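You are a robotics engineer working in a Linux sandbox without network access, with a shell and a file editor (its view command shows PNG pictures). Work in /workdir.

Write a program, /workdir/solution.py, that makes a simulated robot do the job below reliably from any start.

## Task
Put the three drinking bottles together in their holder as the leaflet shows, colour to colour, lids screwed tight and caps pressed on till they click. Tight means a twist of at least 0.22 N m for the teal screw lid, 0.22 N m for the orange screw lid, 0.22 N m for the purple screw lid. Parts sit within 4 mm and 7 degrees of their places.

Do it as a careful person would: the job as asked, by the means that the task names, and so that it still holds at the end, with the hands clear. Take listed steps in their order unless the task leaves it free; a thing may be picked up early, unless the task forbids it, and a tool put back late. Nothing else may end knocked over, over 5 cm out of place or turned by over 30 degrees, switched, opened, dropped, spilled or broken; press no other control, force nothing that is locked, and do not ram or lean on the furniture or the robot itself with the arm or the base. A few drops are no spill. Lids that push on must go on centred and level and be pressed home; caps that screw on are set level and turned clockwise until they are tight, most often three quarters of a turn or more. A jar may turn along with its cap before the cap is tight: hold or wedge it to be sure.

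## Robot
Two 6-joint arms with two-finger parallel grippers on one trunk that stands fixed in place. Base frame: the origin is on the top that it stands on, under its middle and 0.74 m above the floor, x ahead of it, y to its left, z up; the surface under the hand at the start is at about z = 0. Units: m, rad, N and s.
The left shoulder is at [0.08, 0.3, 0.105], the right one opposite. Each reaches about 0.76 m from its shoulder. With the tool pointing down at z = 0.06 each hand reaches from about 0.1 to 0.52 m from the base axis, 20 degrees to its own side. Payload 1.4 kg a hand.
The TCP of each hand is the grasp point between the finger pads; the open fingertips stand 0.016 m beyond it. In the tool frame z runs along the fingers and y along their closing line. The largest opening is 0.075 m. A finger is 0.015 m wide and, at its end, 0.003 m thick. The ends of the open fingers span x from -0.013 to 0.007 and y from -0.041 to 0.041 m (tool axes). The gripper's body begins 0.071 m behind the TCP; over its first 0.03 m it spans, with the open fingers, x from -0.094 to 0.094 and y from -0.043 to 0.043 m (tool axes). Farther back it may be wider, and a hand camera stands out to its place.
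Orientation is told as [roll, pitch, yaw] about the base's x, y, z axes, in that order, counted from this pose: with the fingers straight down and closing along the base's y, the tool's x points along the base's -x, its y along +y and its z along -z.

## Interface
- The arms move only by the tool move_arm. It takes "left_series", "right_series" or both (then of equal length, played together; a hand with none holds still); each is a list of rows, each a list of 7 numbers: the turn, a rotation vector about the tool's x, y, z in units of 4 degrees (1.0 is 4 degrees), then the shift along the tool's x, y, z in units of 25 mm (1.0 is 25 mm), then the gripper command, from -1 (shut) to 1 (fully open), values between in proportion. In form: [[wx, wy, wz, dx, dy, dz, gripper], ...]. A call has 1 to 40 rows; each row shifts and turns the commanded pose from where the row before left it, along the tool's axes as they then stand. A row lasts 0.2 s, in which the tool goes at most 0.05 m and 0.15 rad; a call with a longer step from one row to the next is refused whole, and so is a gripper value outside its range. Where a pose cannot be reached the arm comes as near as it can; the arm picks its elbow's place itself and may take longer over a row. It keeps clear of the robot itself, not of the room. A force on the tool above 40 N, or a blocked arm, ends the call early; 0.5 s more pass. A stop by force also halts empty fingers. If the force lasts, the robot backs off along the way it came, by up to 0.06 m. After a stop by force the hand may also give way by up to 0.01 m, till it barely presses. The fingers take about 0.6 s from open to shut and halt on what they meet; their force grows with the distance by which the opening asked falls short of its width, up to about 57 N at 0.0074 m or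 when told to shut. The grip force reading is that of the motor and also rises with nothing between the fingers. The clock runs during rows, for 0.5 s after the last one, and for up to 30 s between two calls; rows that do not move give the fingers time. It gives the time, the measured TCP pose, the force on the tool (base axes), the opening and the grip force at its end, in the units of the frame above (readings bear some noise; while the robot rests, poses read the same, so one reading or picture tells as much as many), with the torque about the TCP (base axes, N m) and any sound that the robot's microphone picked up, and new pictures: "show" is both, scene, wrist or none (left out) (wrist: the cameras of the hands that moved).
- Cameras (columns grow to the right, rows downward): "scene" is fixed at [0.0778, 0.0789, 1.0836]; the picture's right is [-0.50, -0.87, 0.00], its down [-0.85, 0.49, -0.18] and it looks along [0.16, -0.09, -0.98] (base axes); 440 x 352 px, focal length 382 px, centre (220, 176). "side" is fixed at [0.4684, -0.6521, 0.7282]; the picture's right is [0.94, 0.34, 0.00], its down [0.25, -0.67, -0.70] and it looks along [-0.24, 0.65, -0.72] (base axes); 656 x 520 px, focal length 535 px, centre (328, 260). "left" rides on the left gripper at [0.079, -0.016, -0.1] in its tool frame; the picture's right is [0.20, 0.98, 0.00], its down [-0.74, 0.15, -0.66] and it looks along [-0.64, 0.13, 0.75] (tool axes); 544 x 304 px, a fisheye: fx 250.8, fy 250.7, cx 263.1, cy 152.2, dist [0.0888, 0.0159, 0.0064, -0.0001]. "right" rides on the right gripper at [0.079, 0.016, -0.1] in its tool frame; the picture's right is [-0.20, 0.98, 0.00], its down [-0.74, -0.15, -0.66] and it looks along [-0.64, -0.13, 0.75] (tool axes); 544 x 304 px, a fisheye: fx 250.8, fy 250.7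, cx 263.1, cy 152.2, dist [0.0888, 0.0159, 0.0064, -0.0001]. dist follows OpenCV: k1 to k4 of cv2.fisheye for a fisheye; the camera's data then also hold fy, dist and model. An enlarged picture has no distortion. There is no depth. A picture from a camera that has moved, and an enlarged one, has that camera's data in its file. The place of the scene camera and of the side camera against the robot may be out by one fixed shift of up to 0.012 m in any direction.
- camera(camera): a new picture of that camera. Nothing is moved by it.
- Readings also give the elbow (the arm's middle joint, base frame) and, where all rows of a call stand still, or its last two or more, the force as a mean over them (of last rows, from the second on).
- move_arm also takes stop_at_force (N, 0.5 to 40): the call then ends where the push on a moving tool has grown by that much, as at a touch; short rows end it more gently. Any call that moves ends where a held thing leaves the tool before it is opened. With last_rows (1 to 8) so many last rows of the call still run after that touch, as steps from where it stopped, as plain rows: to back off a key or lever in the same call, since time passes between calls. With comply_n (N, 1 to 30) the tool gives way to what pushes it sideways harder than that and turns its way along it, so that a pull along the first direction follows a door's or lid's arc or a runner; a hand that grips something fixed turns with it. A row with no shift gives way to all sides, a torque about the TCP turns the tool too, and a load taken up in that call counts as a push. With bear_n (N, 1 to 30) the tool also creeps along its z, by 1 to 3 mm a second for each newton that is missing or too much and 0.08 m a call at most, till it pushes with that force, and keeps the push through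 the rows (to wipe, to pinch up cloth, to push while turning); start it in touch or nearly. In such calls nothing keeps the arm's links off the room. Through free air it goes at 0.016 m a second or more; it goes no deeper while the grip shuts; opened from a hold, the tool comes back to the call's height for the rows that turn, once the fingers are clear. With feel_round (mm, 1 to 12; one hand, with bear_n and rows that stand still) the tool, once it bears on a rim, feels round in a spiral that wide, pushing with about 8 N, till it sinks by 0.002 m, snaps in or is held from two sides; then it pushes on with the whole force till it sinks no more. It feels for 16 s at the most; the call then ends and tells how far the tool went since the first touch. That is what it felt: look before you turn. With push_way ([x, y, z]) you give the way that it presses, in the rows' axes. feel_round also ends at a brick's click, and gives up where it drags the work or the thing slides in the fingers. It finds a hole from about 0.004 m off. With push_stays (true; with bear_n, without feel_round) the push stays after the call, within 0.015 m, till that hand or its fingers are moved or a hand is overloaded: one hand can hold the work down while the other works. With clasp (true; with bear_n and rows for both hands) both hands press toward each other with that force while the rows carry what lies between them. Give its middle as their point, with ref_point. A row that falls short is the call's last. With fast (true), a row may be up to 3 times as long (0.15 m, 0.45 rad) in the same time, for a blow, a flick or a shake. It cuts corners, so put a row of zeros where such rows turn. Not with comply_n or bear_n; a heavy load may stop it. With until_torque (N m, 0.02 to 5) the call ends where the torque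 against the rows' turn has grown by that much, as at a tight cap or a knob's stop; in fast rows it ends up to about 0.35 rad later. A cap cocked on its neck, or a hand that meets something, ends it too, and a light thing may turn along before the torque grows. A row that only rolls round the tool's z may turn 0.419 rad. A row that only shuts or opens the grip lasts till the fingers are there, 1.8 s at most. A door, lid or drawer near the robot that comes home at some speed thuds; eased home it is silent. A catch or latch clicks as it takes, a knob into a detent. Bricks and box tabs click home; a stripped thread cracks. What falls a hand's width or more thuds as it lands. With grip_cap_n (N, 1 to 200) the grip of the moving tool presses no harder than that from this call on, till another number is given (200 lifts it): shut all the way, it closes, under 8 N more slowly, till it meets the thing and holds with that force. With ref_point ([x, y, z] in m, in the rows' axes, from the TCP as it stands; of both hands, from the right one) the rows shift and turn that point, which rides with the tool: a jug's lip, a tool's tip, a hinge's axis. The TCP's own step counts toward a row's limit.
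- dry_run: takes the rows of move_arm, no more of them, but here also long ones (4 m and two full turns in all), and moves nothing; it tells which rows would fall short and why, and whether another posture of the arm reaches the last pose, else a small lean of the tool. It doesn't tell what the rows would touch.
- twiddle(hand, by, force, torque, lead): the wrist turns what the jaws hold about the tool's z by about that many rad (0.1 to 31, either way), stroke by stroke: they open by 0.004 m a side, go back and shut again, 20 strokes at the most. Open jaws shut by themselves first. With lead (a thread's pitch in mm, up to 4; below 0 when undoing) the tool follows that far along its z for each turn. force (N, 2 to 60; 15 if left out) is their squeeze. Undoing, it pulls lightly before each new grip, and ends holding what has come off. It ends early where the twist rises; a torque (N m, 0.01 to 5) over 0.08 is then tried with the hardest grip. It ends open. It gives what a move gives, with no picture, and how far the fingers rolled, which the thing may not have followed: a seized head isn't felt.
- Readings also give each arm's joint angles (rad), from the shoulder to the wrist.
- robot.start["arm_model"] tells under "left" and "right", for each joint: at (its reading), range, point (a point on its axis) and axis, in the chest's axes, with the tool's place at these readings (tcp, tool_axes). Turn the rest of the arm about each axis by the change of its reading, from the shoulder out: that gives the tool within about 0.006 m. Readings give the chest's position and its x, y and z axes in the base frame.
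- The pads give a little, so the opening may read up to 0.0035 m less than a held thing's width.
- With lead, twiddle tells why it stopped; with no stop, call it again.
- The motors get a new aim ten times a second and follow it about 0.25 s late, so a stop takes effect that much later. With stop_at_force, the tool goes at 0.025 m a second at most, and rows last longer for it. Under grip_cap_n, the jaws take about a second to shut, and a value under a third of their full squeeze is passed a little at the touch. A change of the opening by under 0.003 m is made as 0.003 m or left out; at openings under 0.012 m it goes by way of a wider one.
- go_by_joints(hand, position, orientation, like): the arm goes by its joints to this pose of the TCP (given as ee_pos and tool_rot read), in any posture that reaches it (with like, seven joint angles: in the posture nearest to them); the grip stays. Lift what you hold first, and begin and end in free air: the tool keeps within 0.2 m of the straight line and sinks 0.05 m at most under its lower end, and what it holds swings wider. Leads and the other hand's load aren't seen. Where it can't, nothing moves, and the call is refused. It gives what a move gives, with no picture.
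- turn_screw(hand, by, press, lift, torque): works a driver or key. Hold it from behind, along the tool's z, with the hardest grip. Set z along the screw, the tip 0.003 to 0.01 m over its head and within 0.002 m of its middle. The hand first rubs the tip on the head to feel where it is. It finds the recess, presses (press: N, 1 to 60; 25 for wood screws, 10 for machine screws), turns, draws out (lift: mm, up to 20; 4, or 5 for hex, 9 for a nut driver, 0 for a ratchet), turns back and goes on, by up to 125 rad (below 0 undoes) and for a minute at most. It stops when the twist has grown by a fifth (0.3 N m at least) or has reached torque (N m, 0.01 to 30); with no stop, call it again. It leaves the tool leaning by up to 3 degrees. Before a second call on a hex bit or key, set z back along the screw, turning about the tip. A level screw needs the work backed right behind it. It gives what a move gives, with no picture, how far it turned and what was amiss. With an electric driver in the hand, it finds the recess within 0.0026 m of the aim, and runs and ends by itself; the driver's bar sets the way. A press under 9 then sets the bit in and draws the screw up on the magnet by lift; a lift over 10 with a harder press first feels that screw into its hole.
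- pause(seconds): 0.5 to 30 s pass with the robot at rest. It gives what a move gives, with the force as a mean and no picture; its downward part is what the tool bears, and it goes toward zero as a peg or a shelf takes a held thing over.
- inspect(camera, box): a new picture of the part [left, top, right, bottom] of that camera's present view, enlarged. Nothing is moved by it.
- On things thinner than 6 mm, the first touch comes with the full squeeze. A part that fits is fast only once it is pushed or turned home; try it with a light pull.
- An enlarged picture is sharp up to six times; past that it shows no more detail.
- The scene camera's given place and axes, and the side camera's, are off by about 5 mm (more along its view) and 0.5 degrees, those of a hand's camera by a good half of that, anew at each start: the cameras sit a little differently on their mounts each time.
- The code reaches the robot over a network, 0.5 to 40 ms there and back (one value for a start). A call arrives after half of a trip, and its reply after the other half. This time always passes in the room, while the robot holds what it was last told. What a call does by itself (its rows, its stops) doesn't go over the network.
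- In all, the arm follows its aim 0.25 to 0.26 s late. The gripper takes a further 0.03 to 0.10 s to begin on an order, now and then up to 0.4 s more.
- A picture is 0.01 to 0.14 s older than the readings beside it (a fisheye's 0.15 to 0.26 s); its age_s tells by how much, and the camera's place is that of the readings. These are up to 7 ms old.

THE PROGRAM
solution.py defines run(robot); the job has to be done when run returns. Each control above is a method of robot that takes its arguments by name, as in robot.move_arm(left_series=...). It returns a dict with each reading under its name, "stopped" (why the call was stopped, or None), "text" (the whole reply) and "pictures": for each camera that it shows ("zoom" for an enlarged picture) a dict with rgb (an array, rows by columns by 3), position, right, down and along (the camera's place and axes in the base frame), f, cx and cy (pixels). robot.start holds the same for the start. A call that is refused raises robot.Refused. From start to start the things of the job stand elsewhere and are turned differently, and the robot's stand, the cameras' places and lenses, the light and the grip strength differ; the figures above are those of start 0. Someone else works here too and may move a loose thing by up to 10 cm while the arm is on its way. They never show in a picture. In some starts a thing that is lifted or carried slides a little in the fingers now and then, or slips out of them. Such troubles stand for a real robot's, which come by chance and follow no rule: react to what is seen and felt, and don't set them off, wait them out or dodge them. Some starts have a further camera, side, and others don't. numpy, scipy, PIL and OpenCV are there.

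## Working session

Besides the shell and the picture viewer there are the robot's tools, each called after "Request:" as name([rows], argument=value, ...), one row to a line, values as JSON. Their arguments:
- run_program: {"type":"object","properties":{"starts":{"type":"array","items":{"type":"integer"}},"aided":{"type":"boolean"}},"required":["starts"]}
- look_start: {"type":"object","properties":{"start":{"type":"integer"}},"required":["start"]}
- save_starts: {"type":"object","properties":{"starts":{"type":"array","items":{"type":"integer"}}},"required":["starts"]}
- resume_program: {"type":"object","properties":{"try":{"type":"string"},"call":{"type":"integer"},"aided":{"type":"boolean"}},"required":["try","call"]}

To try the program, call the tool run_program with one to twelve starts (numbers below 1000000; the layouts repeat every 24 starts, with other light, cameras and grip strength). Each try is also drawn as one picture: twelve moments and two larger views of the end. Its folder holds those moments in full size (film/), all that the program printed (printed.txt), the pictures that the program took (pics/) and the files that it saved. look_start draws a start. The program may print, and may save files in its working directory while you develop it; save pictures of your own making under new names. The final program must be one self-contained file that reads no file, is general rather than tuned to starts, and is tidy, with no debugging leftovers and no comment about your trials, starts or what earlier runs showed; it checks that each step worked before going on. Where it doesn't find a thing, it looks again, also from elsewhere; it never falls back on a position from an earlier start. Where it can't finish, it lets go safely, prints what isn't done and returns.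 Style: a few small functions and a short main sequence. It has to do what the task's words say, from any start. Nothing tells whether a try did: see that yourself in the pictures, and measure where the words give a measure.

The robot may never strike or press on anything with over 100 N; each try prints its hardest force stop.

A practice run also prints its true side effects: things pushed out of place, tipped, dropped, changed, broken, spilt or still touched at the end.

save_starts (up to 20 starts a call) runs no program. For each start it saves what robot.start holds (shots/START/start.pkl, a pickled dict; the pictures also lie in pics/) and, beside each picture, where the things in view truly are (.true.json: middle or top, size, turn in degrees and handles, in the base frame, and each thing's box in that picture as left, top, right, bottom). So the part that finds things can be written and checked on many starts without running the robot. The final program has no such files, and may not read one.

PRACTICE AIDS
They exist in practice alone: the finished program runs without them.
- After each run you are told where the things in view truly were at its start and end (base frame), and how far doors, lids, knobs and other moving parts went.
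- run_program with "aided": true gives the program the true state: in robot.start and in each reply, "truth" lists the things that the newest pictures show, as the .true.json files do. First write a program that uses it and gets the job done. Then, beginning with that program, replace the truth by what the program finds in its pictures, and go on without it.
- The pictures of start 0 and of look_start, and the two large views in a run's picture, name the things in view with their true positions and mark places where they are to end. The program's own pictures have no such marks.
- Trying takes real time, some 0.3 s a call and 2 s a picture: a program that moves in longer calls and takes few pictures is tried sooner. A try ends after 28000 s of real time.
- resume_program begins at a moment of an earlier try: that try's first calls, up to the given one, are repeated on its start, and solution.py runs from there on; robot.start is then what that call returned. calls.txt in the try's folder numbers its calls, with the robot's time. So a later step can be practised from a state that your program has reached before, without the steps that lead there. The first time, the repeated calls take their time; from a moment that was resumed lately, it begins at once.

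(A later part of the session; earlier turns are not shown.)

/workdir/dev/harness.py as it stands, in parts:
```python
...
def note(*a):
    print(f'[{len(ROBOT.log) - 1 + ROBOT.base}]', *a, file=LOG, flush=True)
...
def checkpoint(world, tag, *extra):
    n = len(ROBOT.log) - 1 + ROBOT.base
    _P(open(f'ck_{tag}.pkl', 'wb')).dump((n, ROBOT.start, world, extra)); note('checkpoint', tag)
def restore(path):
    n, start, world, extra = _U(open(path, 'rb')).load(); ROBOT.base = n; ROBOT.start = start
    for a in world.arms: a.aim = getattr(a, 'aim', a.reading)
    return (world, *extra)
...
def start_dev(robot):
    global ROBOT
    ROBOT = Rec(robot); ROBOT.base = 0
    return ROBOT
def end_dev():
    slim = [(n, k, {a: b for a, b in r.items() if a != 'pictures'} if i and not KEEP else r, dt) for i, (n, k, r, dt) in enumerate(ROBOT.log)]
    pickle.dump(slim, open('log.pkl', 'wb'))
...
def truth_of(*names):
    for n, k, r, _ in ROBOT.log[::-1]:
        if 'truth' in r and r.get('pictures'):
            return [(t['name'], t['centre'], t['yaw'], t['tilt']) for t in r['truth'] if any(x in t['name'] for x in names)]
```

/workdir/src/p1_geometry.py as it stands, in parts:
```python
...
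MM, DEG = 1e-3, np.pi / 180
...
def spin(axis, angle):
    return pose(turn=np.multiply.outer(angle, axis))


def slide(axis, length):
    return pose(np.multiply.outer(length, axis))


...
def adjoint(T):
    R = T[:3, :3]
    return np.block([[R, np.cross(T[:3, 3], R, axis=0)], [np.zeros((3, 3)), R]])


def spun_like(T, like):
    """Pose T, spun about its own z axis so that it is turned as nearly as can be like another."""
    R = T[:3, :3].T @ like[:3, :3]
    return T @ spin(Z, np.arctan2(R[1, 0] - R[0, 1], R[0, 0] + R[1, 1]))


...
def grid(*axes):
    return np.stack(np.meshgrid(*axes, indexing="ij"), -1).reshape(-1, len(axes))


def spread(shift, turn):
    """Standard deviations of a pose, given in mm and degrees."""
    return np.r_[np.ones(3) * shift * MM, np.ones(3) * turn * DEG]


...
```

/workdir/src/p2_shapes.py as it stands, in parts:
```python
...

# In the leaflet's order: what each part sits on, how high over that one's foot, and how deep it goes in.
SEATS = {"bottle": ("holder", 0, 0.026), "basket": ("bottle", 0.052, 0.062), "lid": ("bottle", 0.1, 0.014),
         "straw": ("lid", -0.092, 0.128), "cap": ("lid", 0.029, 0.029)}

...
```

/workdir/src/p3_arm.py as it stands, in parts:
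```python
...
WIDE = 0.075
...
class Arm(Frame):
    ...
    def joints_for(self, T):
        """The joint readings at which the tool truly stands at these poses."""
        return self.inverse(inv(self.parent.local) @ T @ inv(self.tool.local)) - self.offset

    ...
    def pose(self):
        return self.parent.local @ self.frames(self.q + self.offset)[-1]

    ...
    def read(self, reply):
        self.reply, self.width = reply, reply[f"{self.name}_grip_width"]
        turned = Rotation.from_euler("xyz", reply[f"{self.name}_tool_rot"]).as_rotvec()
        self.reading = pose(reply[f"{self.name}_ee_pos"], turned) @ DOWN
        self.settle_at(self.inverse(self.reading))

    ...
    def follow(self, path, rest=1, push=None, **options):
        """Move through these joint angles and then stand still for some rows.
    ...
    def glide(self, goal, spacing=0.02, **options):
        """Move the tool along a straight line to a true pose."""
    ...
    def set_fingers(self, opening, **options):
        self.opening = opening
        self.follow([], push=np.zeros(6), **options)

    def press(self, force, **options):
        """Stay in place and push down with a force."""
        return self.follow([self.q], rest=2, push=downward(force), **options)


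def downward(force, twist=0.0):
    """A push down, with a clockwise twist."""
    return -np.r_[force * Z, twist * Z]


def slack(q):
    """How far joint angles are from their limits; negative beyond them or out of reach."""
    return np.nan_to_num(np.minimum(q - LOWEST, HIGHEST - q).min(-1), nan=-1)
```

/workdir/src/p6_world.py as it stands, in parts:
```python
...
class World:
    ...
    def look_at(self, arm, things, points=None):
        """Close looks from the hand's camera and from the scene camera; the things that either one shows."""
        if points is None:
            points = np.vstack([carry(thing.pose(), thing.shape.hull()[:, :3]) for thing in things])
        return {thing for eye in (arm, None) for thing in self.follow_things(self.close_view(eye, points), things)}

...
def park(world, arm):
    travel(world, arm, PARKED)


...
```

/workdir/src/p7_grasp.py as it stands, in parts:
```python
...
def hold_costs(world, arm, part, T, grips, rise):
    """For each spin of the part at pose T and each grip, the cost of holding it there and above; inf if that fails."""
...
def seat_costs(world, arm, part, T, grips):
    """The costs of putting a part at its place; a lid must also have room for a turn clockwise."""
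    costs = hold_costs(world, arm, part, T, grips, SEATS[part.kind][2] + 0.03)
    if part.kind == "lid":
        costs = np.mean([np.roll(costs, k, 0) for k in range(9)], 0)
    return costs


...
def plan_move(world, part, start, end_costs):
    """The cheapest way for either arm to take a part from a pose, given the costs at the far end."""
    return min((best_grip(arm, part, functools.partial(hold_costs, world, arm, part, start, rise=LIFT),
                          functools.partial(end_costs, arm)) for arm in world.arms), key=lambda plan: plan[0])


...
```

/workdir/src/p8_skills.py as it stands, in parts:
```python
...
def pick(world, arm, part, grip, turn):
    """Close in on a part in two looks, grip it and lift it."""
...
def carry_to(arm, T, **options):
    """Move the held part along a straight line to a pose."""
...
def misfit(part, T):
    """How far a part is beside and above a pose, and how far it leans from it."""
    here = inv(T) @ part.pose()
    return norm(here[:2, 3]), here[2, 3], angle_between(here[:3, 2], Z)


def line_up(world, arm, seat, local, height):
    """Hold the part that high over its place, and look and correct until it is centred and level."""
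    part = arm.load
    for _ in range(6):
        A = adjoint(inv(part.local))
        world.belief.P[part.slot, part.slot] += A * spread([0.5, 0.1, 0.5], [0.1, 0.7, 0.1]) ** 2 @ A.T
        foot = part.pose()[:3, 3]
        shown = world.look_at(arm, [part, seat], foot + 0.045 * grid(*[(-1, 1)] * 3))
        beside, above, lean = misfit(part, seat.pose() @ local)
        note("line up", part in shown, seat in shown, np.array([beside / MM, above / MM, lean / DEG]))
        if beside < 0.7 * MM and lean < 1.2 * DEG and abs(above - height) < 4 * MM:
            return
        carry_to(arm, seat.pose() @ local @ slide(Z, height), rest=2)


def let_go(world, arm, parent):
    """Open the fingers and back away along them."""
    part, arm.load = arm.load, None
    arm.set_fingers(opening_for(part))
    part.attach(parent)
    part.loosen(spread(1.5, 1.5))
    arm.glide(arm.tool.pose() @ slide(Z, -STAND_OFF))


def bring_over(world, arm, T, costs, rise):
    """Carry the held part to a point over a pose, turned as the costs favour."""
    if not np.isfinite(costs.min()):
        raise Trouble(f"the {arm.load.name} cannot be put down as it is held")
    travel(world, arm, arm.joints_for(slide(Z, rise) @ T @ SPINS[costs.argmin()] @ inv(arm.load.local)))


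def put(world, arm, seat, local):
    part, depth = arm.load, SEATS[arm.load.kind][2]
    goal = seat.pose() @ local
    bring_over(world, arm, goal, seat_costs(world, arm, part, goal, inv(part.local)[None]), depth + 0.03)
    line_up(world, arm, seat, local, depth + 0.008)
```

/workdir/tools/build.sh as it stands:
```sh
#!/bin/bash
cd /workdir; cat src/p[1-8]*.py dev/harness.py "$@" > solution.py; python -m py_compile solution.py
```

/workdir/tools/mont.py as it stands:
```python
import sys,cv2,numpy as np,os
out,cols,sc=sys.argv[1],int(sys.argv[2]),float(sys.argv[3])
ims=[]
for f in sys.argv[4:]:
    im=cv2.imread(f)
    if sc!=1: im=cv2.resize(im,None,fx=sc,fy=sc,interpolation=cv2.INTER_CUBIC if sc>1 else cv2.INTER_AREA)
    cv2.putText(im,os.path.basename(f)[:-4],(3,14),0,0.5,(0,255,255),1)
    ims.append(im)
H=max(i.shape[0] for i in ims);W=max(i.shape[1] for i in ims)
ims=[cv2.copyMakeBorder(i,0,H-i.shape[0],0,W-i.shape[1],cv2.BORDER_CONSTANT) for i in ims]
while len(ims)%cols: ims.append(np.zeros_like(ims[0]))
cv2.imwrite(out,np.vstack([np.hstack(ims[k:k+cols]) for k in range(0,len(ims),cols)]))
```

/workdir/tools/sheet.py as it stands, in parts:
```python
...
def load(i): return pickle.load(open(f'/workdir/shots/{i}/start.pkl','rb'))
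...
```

```bash
cd /workdir && cut -c1-260 runs/011_start5/notes.txt | sed -n '14,200p' | grep -v "see scene"; cd runs/011_start5/ov; ls | tail -22 | tr '\n' ' '
```

```text
[58] line up True True [ 1.4869 59.0511  0.9725]
[59]   move left 2 err [-2.1 -1.1 -0.5] [0.1 0.3 0.1] F [-0.3, -1.0, 0.0] T [0.0, -0.01, 0.03] w 0.0561    
[60]   see hand H:72 tB:77 S:48
[61] line up True True [ 3.6501 33.0131  0.2008]
[62]   move left 1 err [-0.3  0.7 -1.8] [0.  0.2 0.1] F [-1.2, 1.0, -1.2] T [0.0, -0.03, 0.01] w 0.0561    
[63]   see hand H:71 tB:77 S:56
[64] line up True True [ 0.8164 32.4197  0.1521]
[65]   move left 1 err [ 0.3 -0.1 -1.7] [ 0.1  0.2 -0. ] F [-0.9, 0.8, -1.8] T [0.0, 0.0, 0.0] w 0.0561    
[66]   see hand H:71 tB:77 S:56
[67] line up True True [ 0.2281 32.2553  0.2118]
[68]   move left 2 err [ 0.1 -0.9  2.4] [-0.  -0.1 -0.3] F [0.4, -0.7, 0.0] T [0.03, 0.04, 0.02] w 0.0561 push [-1.42  1.35 -2.25 -0.45 -0.53  0.04]  
[69]   move left 1 err [-0.5  1.4 -2.3] [ 0.3  0.4 -0.2] F [0.7, 0.3, 1.5] T [-0.01, -0.03, 0.04] w 0.0561 push [-0.71 -0.72 -3.05  0.15 -0.07  0.1 ]  
[70]   move left 1 err [ 0.6 -0.4  0.7] [-0.3 -0.1 -0.1] F [-0.9, -0.6, -0.3] T [0.02, 0.01, 0.04] w 0.0561 push [-0.3  -0.66 -0.11  0.15 -0.05  0.07]  
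[70] (np.float64(0.0001494382269243262), np.float64(0.0010341651686306547), np.float64(0.002882616891889749))
[72]   move left 4 err [ 4.4 -1.4  0. ] [-0.4 -1.  -0.1] F [0.1, -0.3, -0.5] T [-0.05, 0.0, 0.04] w 0.075    
[73]   see hand H:78 tB:59
[74] [[ 0.0052 -0.0056  1.    ]
 [ 0.0081  0.0876  0.0087]] [('teal drinking bottle', [0.35, 0.094, 0.065], -124.0, 0), ('teal screw lid', [0.378, -0.36, 0.026], -88.0, 0), ('teal dust cap', [0.288, -0.39, 0.026], -50.0, 0)]
[75]   move left 8 err [ 0.3  3.4 -0.7] [-0.3  0.  -0.1] F [0.2, -0.5, -0.9] T [0.02, -0.03, 0.03] w 0.075    
[75] plan orange bottle 0.026057395738972797 left [ 0.342   0.     -0.9397  0.      0.      0.078 ]
[77]   move left 9 err [-1.5 -2.2  3.1] [-0.1 -0.1  0.1] F [-4.2, 0.4, -2.2] T [-0.01, 0.04, 0.04] w 0.075    
[78]   see hand oB:75
[80]   move left 2 err [1.7 0.1 2.9] [-0.2 -0.3  0.1] F [-1.7, 0.2, -0.2] T [0.01, -0.02, 0.0] w 0.075    
[81]   see hand oB:74
[83]   move left 2 err [ 0.4 -0.2 -0. ] [ 0.3 -0.1  0. ] F [0.1, 0.1, 0.7] T [-0.03, -0.02, -0.01] w 0.075    
[83] at grasp [ 0.0003  0.0002 -0.0002  0.0058 -0.0001 -0.0018]
[84] width 0.0567 60.6
[85]   move left 4 err [-2.8  0.4 -3.8] [ 0.2  0.7 -0.1] F [-2.5, 0.9, -2.4] T [-0.03, -0.06, -0.01] w 0.0567    
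[86]   move left 8 err [-2.3  2.9 -1.2] [ 0.2 -0.  -0.3] F [-0.8, -0.3, -1.7] T [0.05, 0.02, -0.01] w 0.0567    
[87]   see hand H:73 tB:67 oB:72 oL:79 S:39
[88] line up True True [ 4.6788 54.5842  0.5214]
[89]   move left 2 err [ 0.8 -1.2 -1.8] [0.3 0.1 0.1] F [0.1, -0.8, -0.6] T [-0.01, 0.01, 0.0] w 0.0567    
[90]   see hand H:73 oB:72 oL:77 S:38
[91] line up True True [ 1.0185 32.1585  0.2972]
[92]   move left 1 err [ 0.2 -0.1 -2.8] [ 0.3  0.2 -0. ] F [1.8, -2.3, 0.0] T [0.02, 0.01, 0.01] w 0.0567    
[93]   see hand H:73 oB:73 oL:78 S:40
[94] line up True True [ 0.3569 30.9495  0.2607]
[95]   move left 2 err [0.5 0.7 2.5] [-0.1 -0.1  0. ] F [1.0, -1.6, -0.4] T [0.02, -0.03, 0.03] w 0.0567 push [-0.91  0.19 -1.47 -0.15 -0.27  0.03]  
[96]   move left 1 err [-0.6  0.2 -1.1] [ 0.2  0.2 -0. ] F [0.7, 0.0, 1.6] T [0.01, -0.04, 0.02] w 0.0567 push [-0.75  0.81 -4.11 -0.2  -0.21  0.  ]  
[97]   move left 1 err [ 0.5 -1.   1. ] [-0.2 -0.  -0. ] F [-0.9, 0.8, -2.3] T [-0.02, 0.0, 0.03] w 0.0567 push [-1.81  1.79 -1.36 -0.47 -0.49  0.01]  
[97] (np.float64(0.00047125280291891296), np.float64(0.0023668658904102084), np.float64(0.0037361715513950077))
[99]   move left 4 err [ 1.9 -1.4  2.3] [-0.6 -0.3  0. ] F [-2.5, 0.5, -2.8] T [-0.04, -0.04, 0.02] w 0.0747    
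[100]   see hand H:73 oB:71 S:64
[101] [[ 0.0029 -0.005   1.    ]
 [ 0.0076  0.0009  0.0106]] [('orange drinking bottle', [0.349, 0.007, 0.065], 141.0, 0), ('orange screw lid', [0.373, -0.208, 0.026], -88.0, 0), ('orange dust cap', [0.225, -0.41, 0.022], 86.0, 13)]
[102]   move left 11 err [-0.7  2.2  1.9] [-0.3 -0.5  0.2] F [0.5, 0.7, -0.5] T [-0.06, -0.02, -0.01] w 0.0747    
[102] plan basket 0.2653306563802641 left [ 0.5    0.    -0.866  0.     0.     0.069]
[104]   move left 6 err [-0.4 -3.   1.5] [-0.   0.   0.1] F [0.2, 0.3, 1.1] T [0.04, -0.02, 0.0] w 0.0698    
[105]   see hand K:90
[107]   move left 2 err [-0.2  0.3  0.1] [-0.4 -0.  -0.1] F [-0.3, 0.1, 0.9] T [-0.02, 0.03, 0.01] w 0.0698    
[108]   see hand K:100
[110]   move left 2 err [-0.4  1.  -1. ] [0.2 0.1 0. ] F [0.2, 0.6, 1.6] T [-0.01, 0.01, 0.01] w 0.0698    
[110] at grasp [-0.0012 -0.0009 -0.0005  0.0044 -0.0028 -0.0018]
[111] width 0.0456 59.3
[112]   move left 4 err [-1.1  1.9 -3.7] [ 0.2  0.7 -0.1] F [0.5, -1.1, -0.5] T [0.01, 0.02, 0.04] w 0.0456    
[113]   move left 7 err [ 0.2 -0.5  1.8] [-0.2 -0.7  0. ] F [1.1, -0.7, 1.4] T [-0.03, 0.01, 0.02] w 0.0456    
[114]   see hand F:64 tB:56 oB:70 K:91 S:56
[115] line up True True [ 0.8582 92.5015  0.3471]
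[116]   move left 2 err [ 0.7 -1.3 -2.6] [0.3 0.8 0. ] F [0.8, -0.6, 0.8] T [-0.01, 0.0, -0.01] w 0.0456    
[117]   see hand F:64 tB:67 oB:72 K:94 S:58
[118] line up True True [ 1.1105 67.1609  0.7942]
[119]   move left 1 err [-0.5 -0.2  0.5] [-0.   0.2 -0. ] F [0.5, 0.4, 0.5] T [-0.02, 0.01, 0.02] w 0.0456    
[120]   see hand F:67 tB:62 oB:72 K:94 S:57
[121] line up True True [ 0.8042 70.3996  0.2605]
[122]   move left 1 err [0.1 0.3 0.4] [ 0.2 -0.5  0.2] F [1.3, -0.8, -0.4] T [-0.01, 0.07, -0.01] w 0.0456    
[123]   see hand F:64 tB:56 oB:72 K:94 S:56
[124] line up True True [ 1.1617 70.273   0.548 ]
[125]   move left 1 err [-0.6  0.1 -0. ] [-0.1 -0.2 -0.1] F [-0.7, 0.5, -1.2] T [-0.03, -0.02, 0.01] w 0.0456    
[126]   see hand F:67 tB:65 oB:72 K:94 S:56
[127] line up True True [ 0.507  70.2147  0.0991]
[127] checkpoint basket
[128]   move left 4 err [-0.   0.4  1.6] [0.1 0.1 0.1] F [2.9, -2.4, 2.0] T [0.07, 0.02, 0.02] w 0.0456 push [-2.44  1.59 -2.98 -0.56 -0.83 -0.02]  
[130]   move left 4 err [0.9 1.1 1.2] [ 0.   0.  -0.1] F [-1.9, 0.8, -2.2] T [0.01, -0.03, 0.02] w 0.0698    
[131]   see hand tB:78 oB:72 K:59
[132] [[-0.0009  0.001   1.    ]
 [-0.0006 -0.0003  0.0531]] [('white fruit basket', [0.182, 0.268, 0.037], 53.0, 0), ('white fruit basket', [0.306, 0.298, 0.045], -90.0, 0), ('white fruit basket', [0.35, 0.094, 0.097], -122.0, 0)]
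[133]   move left 7 err [-0.6 -0.7  0.7] [ 0.  -0.3  0.2] F [-0.2, 0.4, 0.2] T [0.01, -0.05, 0.05] w 0.0698    
[133] plan teal lid 0.5198473555986824 right [ 0.6428  0.     -0.766   0.      0.      0.021 ]
[135]   move right 10 err [-1.3  1.4  0.6] [ 0.1  0.  -0.2] F [0.2, 0.0, 0.9] T [0.01, 0.02, 0.0] w 0.075    
[136]   see hand tL:82 pL:84
[138]   move right 2 err [ 0.1 -0.1  0. ] [ 0.1 -0.5  0.3] F [0.2, -0.3, 0.6] T [-0.01, -0.01, 0.02] w 0.075    
[139]   see hand tL:85 pL:86
[141]   move right 2 err [-1.3 -1.  -0.7] [ 0.   0.4 -0. ] F [1.2, -0.6, 1.1] T [-0.01, -0.03, 0.03] w 0.075    
[141] at grasp [-0.0017 -0.0004  0.0007  0.0043 -0.0033 -0.0036]
[142] width 0.0558 60.2
[143]   move right 4 err [ 0.6 -0.7 -4.2] [ 0.4  1.  -0.1] F [0.6, -0.3, -0.4] T [-0.06, -0.04, 0.01] w 0.0558    
[144]   move right 18 err [-2.5 -1.9 -3.1] [-0.9 -0.9 -0.1] F [-1.0, -1.1, -0.5] T [-0.02, -0.03, -0.01] w 0.0558    
[145]   see hand tB:56 K:65 K:56 tL:60
[146] line up True True [ 4.3132 40.6688  1.7058]
[147]   move right 1 err [0.2 4.2 4.6] [0.7 0.  0.4] F [-0.7, 0.0, 0.1] T [-0.02, 0.01, -0.01] w 0.0558    
[148]   see hand tB:54 K:60 K:58 tL:60
[149] line up True True [ 5.6744 26.344   0.7139]
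[150]   move right 1 err [-0.7  4.   4.3] [ 1.  -0.3  0.1] F [-0.8, 0.6, 1.6] T [-0.04, 0.03, -0.02] w 0.0558    
[151]   see hand tB:55 K:64 K:55 tL:60
[152] line up True True [ 4.7064 26.1928  1.0141]
[153]   move right 1 err [1.2 1.3 4.2] [ 0.7 -0.6 -0. ] F [0.6, 1.7, 2.9] T [-0.07, 0.01, -0.03] w 0.0558    
[154]   see hand tB:46 K!:20 K:56 tL:60
[155] line up True True [ 2.2549 26.3839  0.9608]
[156]   move right 1 err [ 0.8 -0.1  3.8] [ 0.3 -0.5  0.1] F [-3.1, -0.8, 1.7] T [-0.03, 0.0, 0.0] w 0.0558    
[157]   see hand tB:43 K!:21 K:55 tL:60
[158] line up True True [ 0.8564 26.025   0.6444]
[159]   move right 1 err [-1.4 -2.9 -4.5] [-0.7  0.5 -0. ] F [-0.3, 0.1, 3.0] T [0.01, -0.02, 0.01] w 0.0558    
[160]   see hand tB:66 oB:72 K:46 tL:60
[161] line up True True [ 3.7248 17.3828  0.8755]
[162]   move right 1 err [ 0.5 -2.3 -4.1] [-0.7  0.5 -0.1] F [4.3, 4.9, 4.5] T [-0.05, 0.1, -0.06] w 0.0558    
[162] checkpoint lid
[163]   move right 1 err [0.8 0.1 0.5] [ 0.1  0.1 -0.3] F [0.4, 1.1, 0.7] T [0.02, 0.04, -0.02] w 0.0558 push [-2.07 -1.78 -1.53  0.58 -0.49 -0.16]  
[163] (np.float64(0.0008343409075398083), np.float64(0.016578826495522697), np.float64(0.0032199630695587855))
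[164]   move right 1 err [0.4 0.3 4.2] [ 0.5 -0.1  0. ] F [-0.9, -0.6, 2.9] T [-0.03, 0.08, 0.0] w 0.0558 push [-2.16 -1.48 -2.67  0.66 -0.55 -0.25]  
[164] (np.float64(0.0006465687203290613), np.float64(0.016222636724099126), np.float64(0.008697647771802448))
[165]   move right 1 err [0.6 0.2 8.2] [ 0.7 -0.3  0. ] F [0.6, 0.6, 4.1] T [-0.07, 0.08, -0.02] w 0.0558 push [-3.77 -2.91 -5.25  1.34 -0.98 -0.45]  
[165] (np.float64(0.0009190761666360306), np.float64(0.016251822340377475), np.float64(0.014333520837686905))
[166]   move right 1 err [-0.  -0.9 -0.7] [-0.1  0.2 -0.3] F [0.4, 0.5, 6.7] T [-0.07, 0.11, 0.02] w 0.0558 push [ 0.42  0.6  -4.56 -0.17  0.09  0.07]  
[167]   see hand tB:68 K:55 tL:63
[168] (np.float64(0.0018333826398302061), np.float64(0.01617868657207), np.float64(0.013958778787346943)) [('teal drinking bottle', [0.35, 0.094, 0.065], -124.0, 0), ('teal screw lid', [0.352, 0.093, 0.142], -59.0, 0), ('teal dust cap', [0.288, -0.39, 0.026], 
[168] checkpoint lidon
0126.jpg 0127.jpg 0131.jpg 0132.jpg 0136.jpg 0137.jpg 0139.jpg 0140.jpg 0145.jpg 0146.jpg 0148.jpg 0149.jpg 0151.jpg 0152.jpg 0154.jpg 0155.jpg 0157.jpg 0158.jpg 0160.jpg 0161.jpg 0167.jpg 0168.jpg 
```

```bash
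cd /workdir/runs/011_start5/ov && python /workdir/tools/mont.py /workdir/view/m.png 3 1 0131.jpg 0145.jpg 0154.jpg 0160.jpg 0167.jpg 0168.jpg
```

```text
(no output)
```

View /workdir/view/m.png

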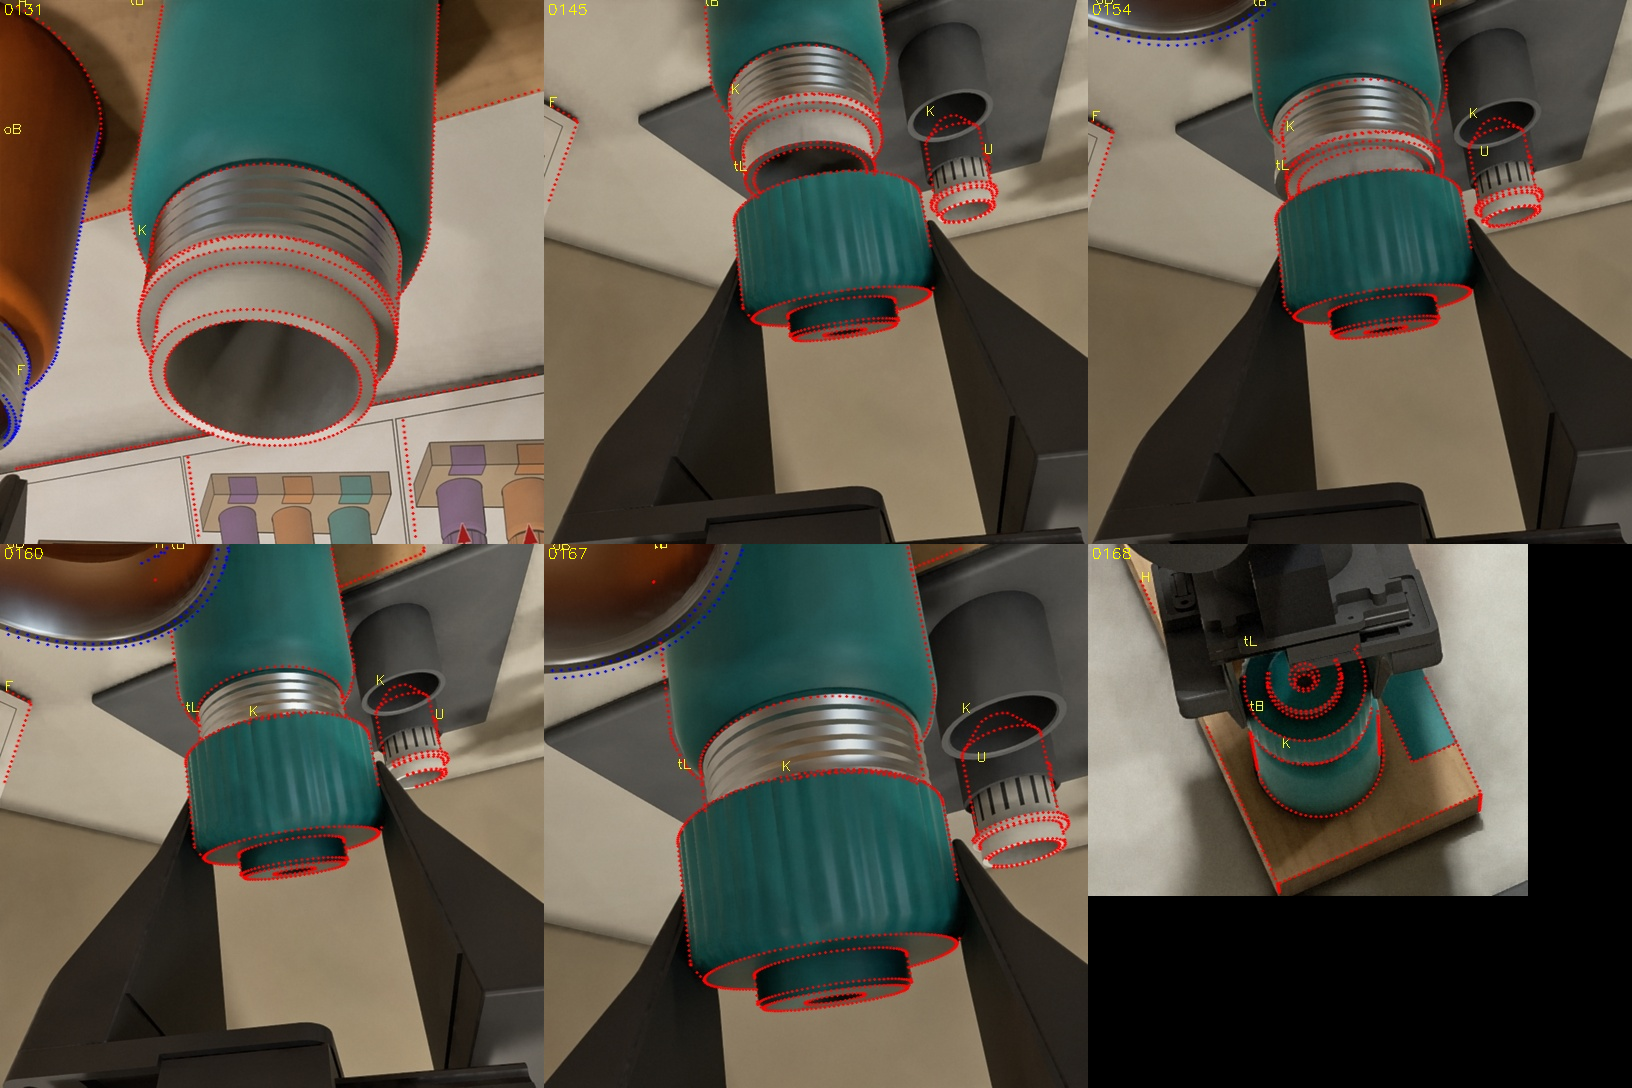

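```bash
cd /workdir && (head -3; echo ...; tail -2) < runs/011_start5/calls.txt; tail -2 runs/011_start5/calls.txt; python - <<'E'
p='src/p2_shapes.py';s=open(p).read()
s=s.replace('''# In the leaflet's order: what each part sits on, how high over that one's foot, and how deep it goes in.
SEATS = {"bottle": ("holder", 0, 0.026), "basket": ("bottle", 0.052, 0.062), "lid": ("bottle", 0.1, 0.014),
         "straw": ("lid", -0.092, 0.128), "cap": ("lid", 0.029, 0.029)}''','''# In the leaflet's order: what each part sits on and how high over that one's foot; then how far over
# this place it is clear of everything, and how far over it the close fit begins.
SEATS = {"bottle": ("holder", 0, 0.026, 0.026), "basket": ("bottle", 0.052, 0.062, 0.055),
         "lid": ("bottle", 0.1, 0.026, 0.0165), "straw": ("lid", -0.092, 0.128, 0.128), "cap": ("lid", 0.029, 0.029, 0.007)}''')
open(p,'w').write(s)
p='src/p8_skills.py';s=open(p).read()
a=s.index('def line_up(');b=s.index('def let_go(')
s=s[:a]+'''def line_up(world, arm, seat, local, height, tolerance):
    """Hold the part that high over its place, and correct and look until it is centred and level."""
    part = arm.load
    for _ in range(6):
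        carry_to(arm, seat.pose() @ local @ slide(Z, height), rest=2)
        watch(world, arm, seat)
        beside, above, lean = misfit(part, seat.pose() @ local)
        note("line up", np.array([beside / MM, above / MM, lean / DEG]))
        if beside < tolerance and lean < 1.2 * DEG and abs(above - height) < 3 * MM:
            return


def watch(world, arm, seat):
    """Look at the held part and its seat; either may have shifted a little."""
    part = arm.load
    A = adjoint(inv(part.local))
    world.belief.P[part.slot, part.slot] += A * spread([0.5, 0.1, 0.5], [0.1, 0.7, 0.1]) ** 2 @ A.T
    return world.look_at(arm, [part, seat], part.pose()[:3, 3] + 0.04 * grid(*[(-1, 1)] * 3))


'''+s[b:]
a=s.index('def put(')
s=s[:a]+'''def put(world, arm, seat, local):
    part, (_, _, clear, fit) = arm.load, SEATS[arm.load.kind]
    goal = seat.pose() @ local
    bring_over(world, arm, goal, seat_costs(world, arm, part, goal, inv(part.local)[None]), clear + 0.03)
    watch(world, arm, seat)
    if clear - fit > 8 * MM:
        line_up(world, arm, seat, local, clear + 0.008, 2 * MM)
    line_up(world, arm, seat, local, fit + 0.005, 0.6 * MM)
'''
open(p,'w').write(s)
E
cat > dev/x3.py <<'E'
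def bring(world, part, seat, local):
    goal = seat.pose() @ local
    cost, arm, grip, turn = plan_move(world, part, part.pose(), lambda arm, grips: seat_costs(world, arm, part, goal, grips))
    note('plan', part.name, cost, arm.name, grip[:3, 2:].T.ravel())
    pick(world, arm, part, grip, turn)
    put(world, arm, seat, local)
    return arm
def run(robot):
    robot = start_dev(robot)
    try:
        world, arm, part = restore('/workdir/runs/011_start5/ck_basket.pkl')
        bottle = world.parts['bottle'][0]; local = slide(Z, .052)
        carry_to(arm, bottle.pose() @ local @ slide(Z, .010), push=downward(0))
        let_go(world, arm, bottle); part.local = local
        world.look_at(arm, [bottle, part])
        park(world, arm)
        part = world.parts['lid'][0]; local = slide(Z, .1)
        arm = bring(world, part, bottle, local)
        note(truth_of('teal'))
        checkpoint(world, 'lid', arm, part)
        for h in (0.016, 0.012, 0.008):
            carry_to(arm, bottle.pose() @ local @ slide(Z, h), push=downward(0))
            note(misfit(part, bottle.pose() @ local))
        arm.press(5)
        watch(world, arm, bottle); note(misfit(part, bottle.pose() @ local), truth_of('teal'))
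        checkpoint(world, 'lidon', arm, part)
    finally:
        end_dev()
E
tools/build.sh dev/x3.py
```

```text
1 3.1 s move_arm
2 6.0 s move_arm
3 6.0 s inspect
...
167 196.6 s inspect
168 197.0 s inspect
167 196.6 s inspect
168 197.0 s inspect
```

Request:
resume_program(try="011_start5", call=127, aided=true)

```text
start 5: the program ran to its end; ended at 204 s after 49 calls; force stops 0; side effects: drink lid teal is still touched; picture: runs/012_start5/film.png
truly, at the start (base frame, m): teal drinking bottle middle [0.428, 0.298, 0.065], turned -90.0 degrees; white fruit basket middle [0.182, 0.268, 0.037], turned 53.0 degrees; white straw middle [0.46, -0.205, 0.083], turned -88.0 degrees; orange drinking bottle middle [0.48, 0.191, 0.065], turned 168.0 degrees; white fruit basket middle [0.306, 0.298, 0.045], turned -90.0 degrees; white straw middle [0.463, -0.281, 0.083], turned -88.0 degrees; purple drinking bottle middle [0.436, 0.393, 0.065], turned 171.0 degrees; white fruit basket middle [0.375, 0.198, 0.045], turned -106.0 degrees; white straw middle [0.465, -0.357, 0.083], turned -88.0 degrees; teal screw lid middle [0.378, -0.36, 0.026], turned -88.0 degrees; teal dust cap middle [0.288, -0.39, 0.026], turned -50.0 degrees; orange screw lid middle [0.373, -0.208, 0.026], turned -88.0 degrees; orange dust cap middle [0.225, -0.41, 0.022], turned 86.0 degrees; purple screw lid middle [0.376, -0.284, 0.026], turned -88.0 degrees; purple dust cap middle [0.296, -0.278, 0.026], turned 135.0 degrees; grey bottle board middle [0.368, 0.298, 0.025], turned -90.0 degrees
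truly, at the end (base frame, m): teal drinking bottle middle [0.35, 0.094, 0.065], turned -124.0 degrees; white fruit basket middle [0.182, 0.268, 0.037], turned 53.0 degrees; white straw middle [0.46, -0.205, 0.083], turned -88.0 degrees; orange drinking bottle middle [0.349, 0.007, 0.065], turned 141.0 degrees; white fruit basket middle [0.306, 0.298, 0.045], turned -90.0 degrees; white straw middle [0.463, -0.281, 0.083], turned -88.0 degrees; purple drinking bottle middle [0.436, 0.393, 0.065], turned 171.0 degrees; white fruit basket middle [0.35, 0.093, 0.097], turned -121.0 degrees; white straw middle [0.465, -0.357, 0.083], turned -88.0 degrees; teal screw lid middle [0.35, 0.094, 0.138], turned -59.0 degrees; teal dust cap middle [0.288, -0.39, 0.026], turned -50.0 degrees; orange screw lid middle [0.373, -0.208, 0.026], turned -88.0 degrees; orange dust cap middle [0.225, -0.41, 0.022], turned 86.0 degrees; purple screw lid middle [0.376, -0.284, 0.026], turned -88.0 degrees; purple dust cap middle [0.296, -0.278, 0.026], turned 135.0 degrees; wooden bottle holder middle [0.34, 0.008, 0.017], turned -90.0 degrees
```

```bash
cd /workdir && cut -c1-230 runs/012_start5/notes.txt | sed -n '14,200p'
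```

```text
[141] at grasp [0.0004 0.0011 0.0011 0.0012 0.0074 0.0014]
[142] width 0.0558 60.3
[143]   move right 4 err [ 0.2 -0.3 -5.1] [ 0.3  0.8 -0.1] F [-3.2, 2.2, -3.1] T [-0.03, -0.05, -0.05] w 0.0558    
[144]   move right 18 err [-3.   0.8 -3.4] [-0.9  0.1  0.3] F [-0.8, -0.8, -0.8] T [-0.03, 0.0, 0.05] w 0.0558    
[145]   see hand tB:36 K:57 K:58 tL:61
[146]   see scene H:76 tB:73 K:58 tL:62
[147]   move right 2 err [ 1.8  1.5 -2.6] [-0.3  0.  -0.4] F [2.3, 2.2, 0.7] T [-0.03, -0.02, -0.02] w 0.0558    
[148]   see hand tB:61 K:67 K:59 tL:61
[149]   see scene H:74 tB:78 tL:64
[149] line up [ 2.1919 31.0129  0.1732]
[150]   move right 1 err [0.3 0.4 1.3] [ 0.1 -0.1  0.1] F [1.4, 2.6, -0.1] T [0.04, -0.06, 0.0] w 0.0558    
[151]   see hand tB:61 K:68 K:57 tL:62
[152]   see scene H:74 tB:72 tL:66
[152] line up [ 0.976  35.1261  0.1696]
[153]   move right 1 err [ 0.6 -1.   1.1] [-0.  -0.1 -0. ] F [1.5, 1.7, 1.2] T [0.01, 0.03, -0.05] w 0.0558    
[154]   see hand tB:59 K:63 K:55 tL:61
[155]   see scene H:72 tB:79 tL:62
[155] line up [ 1.1315 22.4812  0.1197]
[156]   move right 1 err [-0.2 -0.8 -1.1] [ 0.  -0.1 -0.1] F [0.7, 1.5, 0.5] T [0.03, 0.03, 0.01] w 0.0558    
[157]   see hand tB:64 K:61 K:52 tL:61
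[158]   see scene H:74 tB:79 tL:64
[158] line up [ 1.1186 20.3454  0.0737]
[159]   move right 1 err [-0.5 -0.8  1.3] [0.1 0.1 0.1] F [-2.3, -1.6, -0.4] T [0.0, 0.01, 0.02] w 0.0558    
[160]   see hand tB:61 K:65 K:55 tL:61
[161]   see scene H:74 tB:80 tL:65
[161] line up [ 0.9949 22.9018  0.1218]
[162]   move right 1 err [ 0.7 -0.1  2. ] [ 0.2 -0.1 -0.1] F [-0.9, -1.3, 0.1] T [-0.01, -0.04, 0.04] w 0.0558    
[163]   see hand tB:61 K:65 K:57 tL:61
[164]   see scene H:74 tB:76 tL:63
[164] line up [ 0.787  23.3473  0.274 ]
[165]   move right 1 err [0.4 0.3 0.4] [0.  0.  0.1] F [-0.7, -1.3, -1.6] T [0.0, -0.02, 0.03] w 0.0558    
[166]   see hand tB:69 K:67 K:55 tL:61
[167]   see scene H:74 tB:79 tL:63
[167] line up [ 0.6007 22.1474  0.142 ]
[168]   move right 1 err [0.3 0.2 0.4] [ 0.1 -0.  -0. ] F [1.2, 0.3, 0.4] T [-0.01, 0.02, 0.04] w 0.0558    
[169]   see hand tB:72 K:66 K:56 tL:61
[170]   see scene H:75 tB:79 tL:64
[170] line up [ 0.4102 21.8847  0.1175]
[170] [('teal drinking bottle', [0.35, 0.094, 0.065], -124.0, 0), ('teal screw lid', [0.351, 0.094, 0.148], -59.0, 0), ('teal dust cap', [0.288, -0.39, 0.026], -50.0, 0)]
[170] checkpoint lid
[171]   move right 1 err [-0.1 -0.4 -2.9] [-0.   0.2  0. ] F [1.2, 0.4, 0.4] T [-0.01, 0.01, 0.0] w 0.0558 push [ 3.38  3.8   3.83 -1.37  0.82  0.34]  
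[171] (np.float64(0.000448203075812188), np.float64(0.013139876338438841), np.float64(0.004311336533180638))
[172]   move right 1 err [ 0.1 -0.1 -0.2] [0.1 0.2 0. ] F [2.8, 1.2, 2.8] T [-0.05, 0.02, 0.05] w 0.0558 push [-0.36  0.13  0.02 -0.04 -0.09 -0.05]  
[172] (np.float64(9.953762509695385e-05), np.float64(0.011858085591534659), np.float64(0.003707490433145108))
[173]   move right 1 err [-0.2 -0.5  3.5] [0.3 0.  0. ] F [2.6, 2.7, 2.8] T [-0.13, -0.01, 0.02] w 0.0558 push [-1.75 -1.2  -2.49  0.62 -0.48 -0.22]  
[173] (np.float64(0.00042596918616119903), np.float64(0.011588476083334673), np.float64(0.004466454570934478))
[174]   move right 1 err [-0.3 -0.5 -1. ] [-0.3  0.   0.1] F [2.0, 1.4, 5.7] T [0.06, -0.01, 0.01] w 0.0558 push [-0.61 -0.74 -5.4   0.26 -0.13 -0.07]  
[175]   see hand tB:60 oB!:26 pB:57 K:42 tL:61
[176]   see scene H:76 tB:none tL:69
[176] (np.float64(0.0008863008228638074), np.float64(0.010643617506361433), np.float64(0.00221426657933158)) [('teal drinking bottle', [0.35, 0.094, 0.065], -124.0, 0), ('teal screw lid', [0.35, 0.094, 0.138], -59.0, 0), ('teal du
[176] checkpoint lidon
```

```bash
cd /workdir && cat > dev/x4.py <<'E'
def turn(arm, axis, angle, force, **o):
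    steps = np.linspace(0, angle, int(abs(angle) / (7 * DEG)) + 2)[1:]
    path = arm.joints_for(axis @ spin(Z, steps) @ inv(axis) @ arm.tool.pose())
    note('slack', slack(path).min())
    return arm.follow(path, push=None if force is None else downward(force), **o)
def tell(robot):
    robot.camera(camera='right'); note([t[1:] for t in truth_of('teal drinking', 'teal screw', 'holder')])
def run(robot):
    robot = start_dev(robot)
    try:
        world, arm, part = restore('/workdir/runs/012_start5/ck_lidon.pkl')
        bottle = world.parts['bottle'][0]
        tool = arm.tool.pose()
        c = hold_costs(world, arm, part, spun_like(bottle.pose() @ slide(Z, .1), part.pose()) @ spin(Z, -np.pi / 48), inv(part.local)[None], 0.0)[:, 0]
        note(c.round(1))
        for k in range(7):
            for j in range(2):
                turn(arm, bottle.pose(), -30 * DEG, 6); tell(robot)
            arm.press(0); arm.set_fingers(WIDE)
            axis = bottle.pose()
            turn(arm, axis, 60 * DEG, None)
            z = arm.tool.pose()[2, 3]; g = tool.copy(); g[2, 3] = z
            arm.glide(g); arm.glide(g)
            arm.set_fingers(0)
            checkpoint(world, f's{k}', arm, part)
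    finally:
        end_dev()
E
tools/build.sh dev/x4.py
```

```text
(no output)
```

Request:
resume_program(try="012_start5", call=176, aided=true)

```text
start 5: the program ran to its end; ended at 286 s after 70 calls; force stops 0; side effects: drink lid teal is still touched; picture: runs/013_start5/film.png
truly, at the start (base frame, m): teal drinking bottle middle [0.428, 0.298, 0.065], turned -90.0 degrees; white fruit basket middle [0.182, 0.268, 0.037], turned 53.0 degrees; white straw middle [0.46, -0.205, 0.083], turned -88.0 degrees; orange drinking bottle middle [0.48, 0.191, 0.065], turned 168.0 degrees; white fruit basket middle [0.306, 0.298, 0.045], turned -90.0 degrees; white straw middle [0.463, -0.281, 0.083], turned -88.0 degrees; purple drinking bottle middle [0.436, 0.393, 0.065], turned 171.0 degrees; white fruit basket middle [0.375, 0.198, 0.045], turned -106.0 degrees; white straw middle [0.465, -0.357, 0.083], turned -88.0 degrees; teal screw lid middle [0.378, -0.36, 0.026], turned -88.0 degrees; teal dust cap middle [0.288, -0.39, 0.026], turned -50.0 degrees; orange screw lid middle [0.373, -0.208, 0.026], turned -88.0 degrees; orange dust cap middle [0.225, -0.41, 0.022], turned 86.0 degrees; purple screw lid middle [0.376, -0.284, 0.026], turned -88.0 degrees; purple dust cap middle [0.296, -0.278, 0.026], turned 135.0 degrees; grey bottle board middle [0.368, 0.298, 0.025], turned -90.0 degrees
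truly, at the end (base frame, m): teal drinking bottle middle [0.349, 0.093, 0.065], turned -135.0 degrees; white fruit basket middle [0.182, 0.268, 0.037], turned 53.0 degrees; white straw middle [0.46, -0.205, 0.083], turned -88.0 degrees; orange drinking bottle middle [0.349, 0.007, 0.065], turned 141.0 degrees; white fruit basket middle [0.306, 0.298, 0.045], turned -90.0 degrees; white straw middle [0.463, -0.281, 0.083], turned -88.0 degrees; purple drinking bottle middle [0.436, 0.393, 0.065], turned 171.0 degrees; white fruit basket middle [0.349, 0.093, 0.097], turned -132.0 degrees; white straw middle [0.465, -0.357, 0.083], turned -88.0 degrees; teal screw lid middle [0.349, 0.093, 0.134], turned -115.0 degrees; teal dust cap middle [0.288, -0.39, 0.026], turned -50.0 degrees; orange screw lid middle [0.373, -0.208, 0.026], turned -88.0 degrees; orange dust cap middle [0.225, -0.41, 0.022], turned 86.0 degrees; purple screw lid middle [0.376, -0.284, 0.026], turned -88.0 degrees; purple dust cap middle [0.296, -0.278, 0.026], turned 135.0 degrees; wooden bottle holder middle [0.34, 0.008, 0.017], turned -90.0 degrees
```

```bash
cd /workdir && cut -c1-230 runs/013_start5/notes.txt | grep -v -e slack -e "w 0.07" -e "right 1 err"
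```

```text
[176] [0.2 0.2 0.3 0.3 0.5 inf inf inf inf inf inf inf inf inf inf inf inf inf inf inf inf inf inf inf inf inf inf inf inf inf inf inf inf inf inf inf inf inf 0.3 0.3 0.2 0.2 0.2 0.1 0.1 0.1 0.1 0.1]
[177]   move right 5 err [-0.9  0.3 -0.5] [-0.1 -0.1  0.1] F [-0.6, -2.6, 5.2] T [0.09, -0.09, 0.03] w 0.0558 push [ 1.17  0.76 -5.18 -0.25  0.32  0.03]  
[178] [([0.349, 0.094, 0.065], -125.0, 0), ([0.349, 0.094, 0.137], -88.0, 0), ([0.34, 0.008, 0.017], -90.0, 0)]
[179]   move right 5 err [-0.5 -0.2 -0.2] [ 0.1 -0.   0.3] F [-0.9, -3.2, 5.3] T [0.14, -0.02, 0.01] w 0.0558 push [ 3.25  6.91 -1.84 -1.71  1.3  -0.71]  
[180] [([0.349, 0.094, 0.065], -125.0, 0), ([0.349, 0.094, 0.137], -118.0, 0), ([0.34, 0.008, 0.017], -90.0, 0)]
[186] checkpoint s0
[187]   move right 5 err [-0.4  0.3 -0.9] [-0.1  0.4  0.6] F [3.4, 3.9, 8.3] T [0.0, 0.0, 0.13] w 0.0558 push [-2.58 -2.4  -7.66  0.7  -0.7  -0.15]  
[188] [([0.349, 0.094, 0.065], -126.0, 0), ([0.35, 0.094, 0.137], -148.0, 0), ([0.34, 0.008, 0.017], -90.0, 0)]
[189]   move right 5 err [ 0.8 -0.3 -0.9] [-0.   0.2  0.4] F [-0.8, -2.0, 3.6] T [0.09, -0.14, 0.0] w 0.0558 push [ 0.1   2.18 -4.64 -0.54  0.25 -0.32]  
[190] [([0.349, 0.094, 0.065], -126.0, 0), ([0.35, 0.094, 0.137], -177.0, 0), ([0.34, 0.008, 0.017], -90.0, 0)]
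[196] checkpoint s1
[197]   move right 5 err [-0.1 -0.5 -1.4] [0.3 0.1 0.2] F [-1.1, -2.2, 3.6] T [0.04, 0.0, 0.07] w 0.0561 push [ 4.34  7.23 -0.99 -2.1   1.38 -0.17]  
[198] [([0.35, 0.093, 0.065], -128.0, 1), ([0.349, 0.093, 0.136], 153.0, 1), ([0.34, 0.008, 0.017], -90.0, 0)]
[199]   move right 5 err [ 1.4 -1.3 -0.1] [0.4 0.  0.1] F [2.0, 3.7, 6.7] T [-0.07, 0.04, 0.12] w 0.0561 push [ 3.57  9.75 -0.5  -2.39  1.61 -0.99]  
[200] [([0.35, 0.093, 0.065], -130.0, 1), ([0.349, 0.092, 0.136], 123.0, 1), ([0.34, 0.008, 0.017], -90.0, 0)]
[206] checkpoint s2
[207]   move right 5 err [-0.5  0.3 -1.6] [-0.1  0.2  0.3] F [0.4, -0.5, 6.2] T [0.0, 0.06, 0.06] w 0.0558 push [ 0.05  0.38 -5.25 -0.17  0.07 -0.07]  
[208] [([0.35, 0.093, 0.065], -131.0, 0), ([0.35, 0.093, 0.136], 93.0, 0), ([0.34, 0.008, 0.017], -90.0, 0)]
[209]   move right 5 err [-0.1 -0.2 -0.1] [0.1 0.2 0.3] F [-0.9, -1.7, 5.2] T [0.09, -0.03, 0.04] w 0.0558 push [ 0.66  2.63 -4.69 -0.64  0.33 -0.32]  
[210] [([0.35, 0.093, 0.065], -131.0, 0), ([0.35, 0.093, 0.136], 64.0, 0), ([0.34, 0.008, 0.017], -90.0, 0)]
[216] checkpoint s3
[217]   move right 5 err [-0.5  0.4 -1.7] [-0.   0.3  0.3] F [-1.3, -1.0, 5.2] T [0.02, 0.04, 0.03] w 0.0561 push [-0.67 -0.36 -5.78  0.04 -0.14 -0.08]  
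[218] [([0.35, 0.093, 0.065], -132.0, 0), ([0.35, 0.093, 0.135], 34.0, 0), ([0.34, 0.008, 0.017], -90.0, 0)]
[219]   move right 5 err [ 0.4 -0.1 -0.4] [0.  0.2 0.5] F [-0.5, -3.0, 4.4] T [0.14, -0.04, 0.01] w 0.0561 push [ 0.18  2.24 -4.8  -0.54  0.24 -0.35]  
[220] [([0.35, 0.093, 0.065], -133.0, 0), ([0.35, 0.094, 0.135], 4.0, 0), ([0.34, 0.008, 0.017], -90.0, 0)]
[226] checkpoint s4
[227]   move right 5 err [-1.   0.1 -1.5] [0.2 0.2 0.2] F [0.4, 1.3, 6.6] T [0.0, 0.18, 0.03] w 0.0561 push [ 3.85  5.53 -1.89 -1.65  1.16 -0.09]  
[228] [([0.35, 0.093, 0.065], -134.0, 0), ([0.349, 0.093, 0.135], -26.0, 0), ([0.34, 0.008, 0.017], -90.0, 0)]
[229]   move right 5 err [ 0.1 -0.6 -0.5] [0.4 0.1 0.3] F [0.0, -2.9, 4.3] T [0.02, 0.1, 0.05] w 0.0561 push [ 4.93 11.4   0.72 -2.84  2.02 -1.12]  
[230] [([0.35, 0.093, 0.065], -134.0, 0), ([0.349, 0.093, 0.135], -55.0, 0), ([0.34, 0.008, 0.017], -90.0, 0)]
[236] checkpoint s5
[237]   move right 5 err [-0.3  0.2 -1.7] [0.  0.4 0.3] F [-1.8, -4.0, 2.4] T [0.05, 0.09, 0.06] w 0.0561 push [-0.82 -0.13 -5.73 -0.01 -0.16 -0.12]  
[238] [([0.35, 0.093, 0.065], -134.0, 0), ([0.349, 0.093, 0.134], -85.0, 0), ([0.34, 0.008, 0.017], -90.0, 0)]
[239]   move right 5 err [ 0.4  0.2 -0.5] [-0.   0.1  0.4] F [-2.2, -5.4, 3.6] T [0.17, 0.04, 0.11] w 0.0561 push [-0.13  1.13 -5.29 -0.29  0.11 -0.22]  
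[240] [([0.35, 0.093, 0.065], -135.0, 0), ([0.35, 0.093, 0.134], -115.0, 0), ([0.34, 0.008, 0.017], -90.0, 0)]
[246] checkpoint s6
```

```bash
cd /workdir && ls runs | tail -3 && sed -e "s#012_start5/ck_lidon#013_start5/ck_s6#" -e "s/range(7)/range(9)/" dev/x4.py > dev/x5.py && tools/build.sh dev/x5.py
```

```text
011_start5
012_start5
013_start5
```

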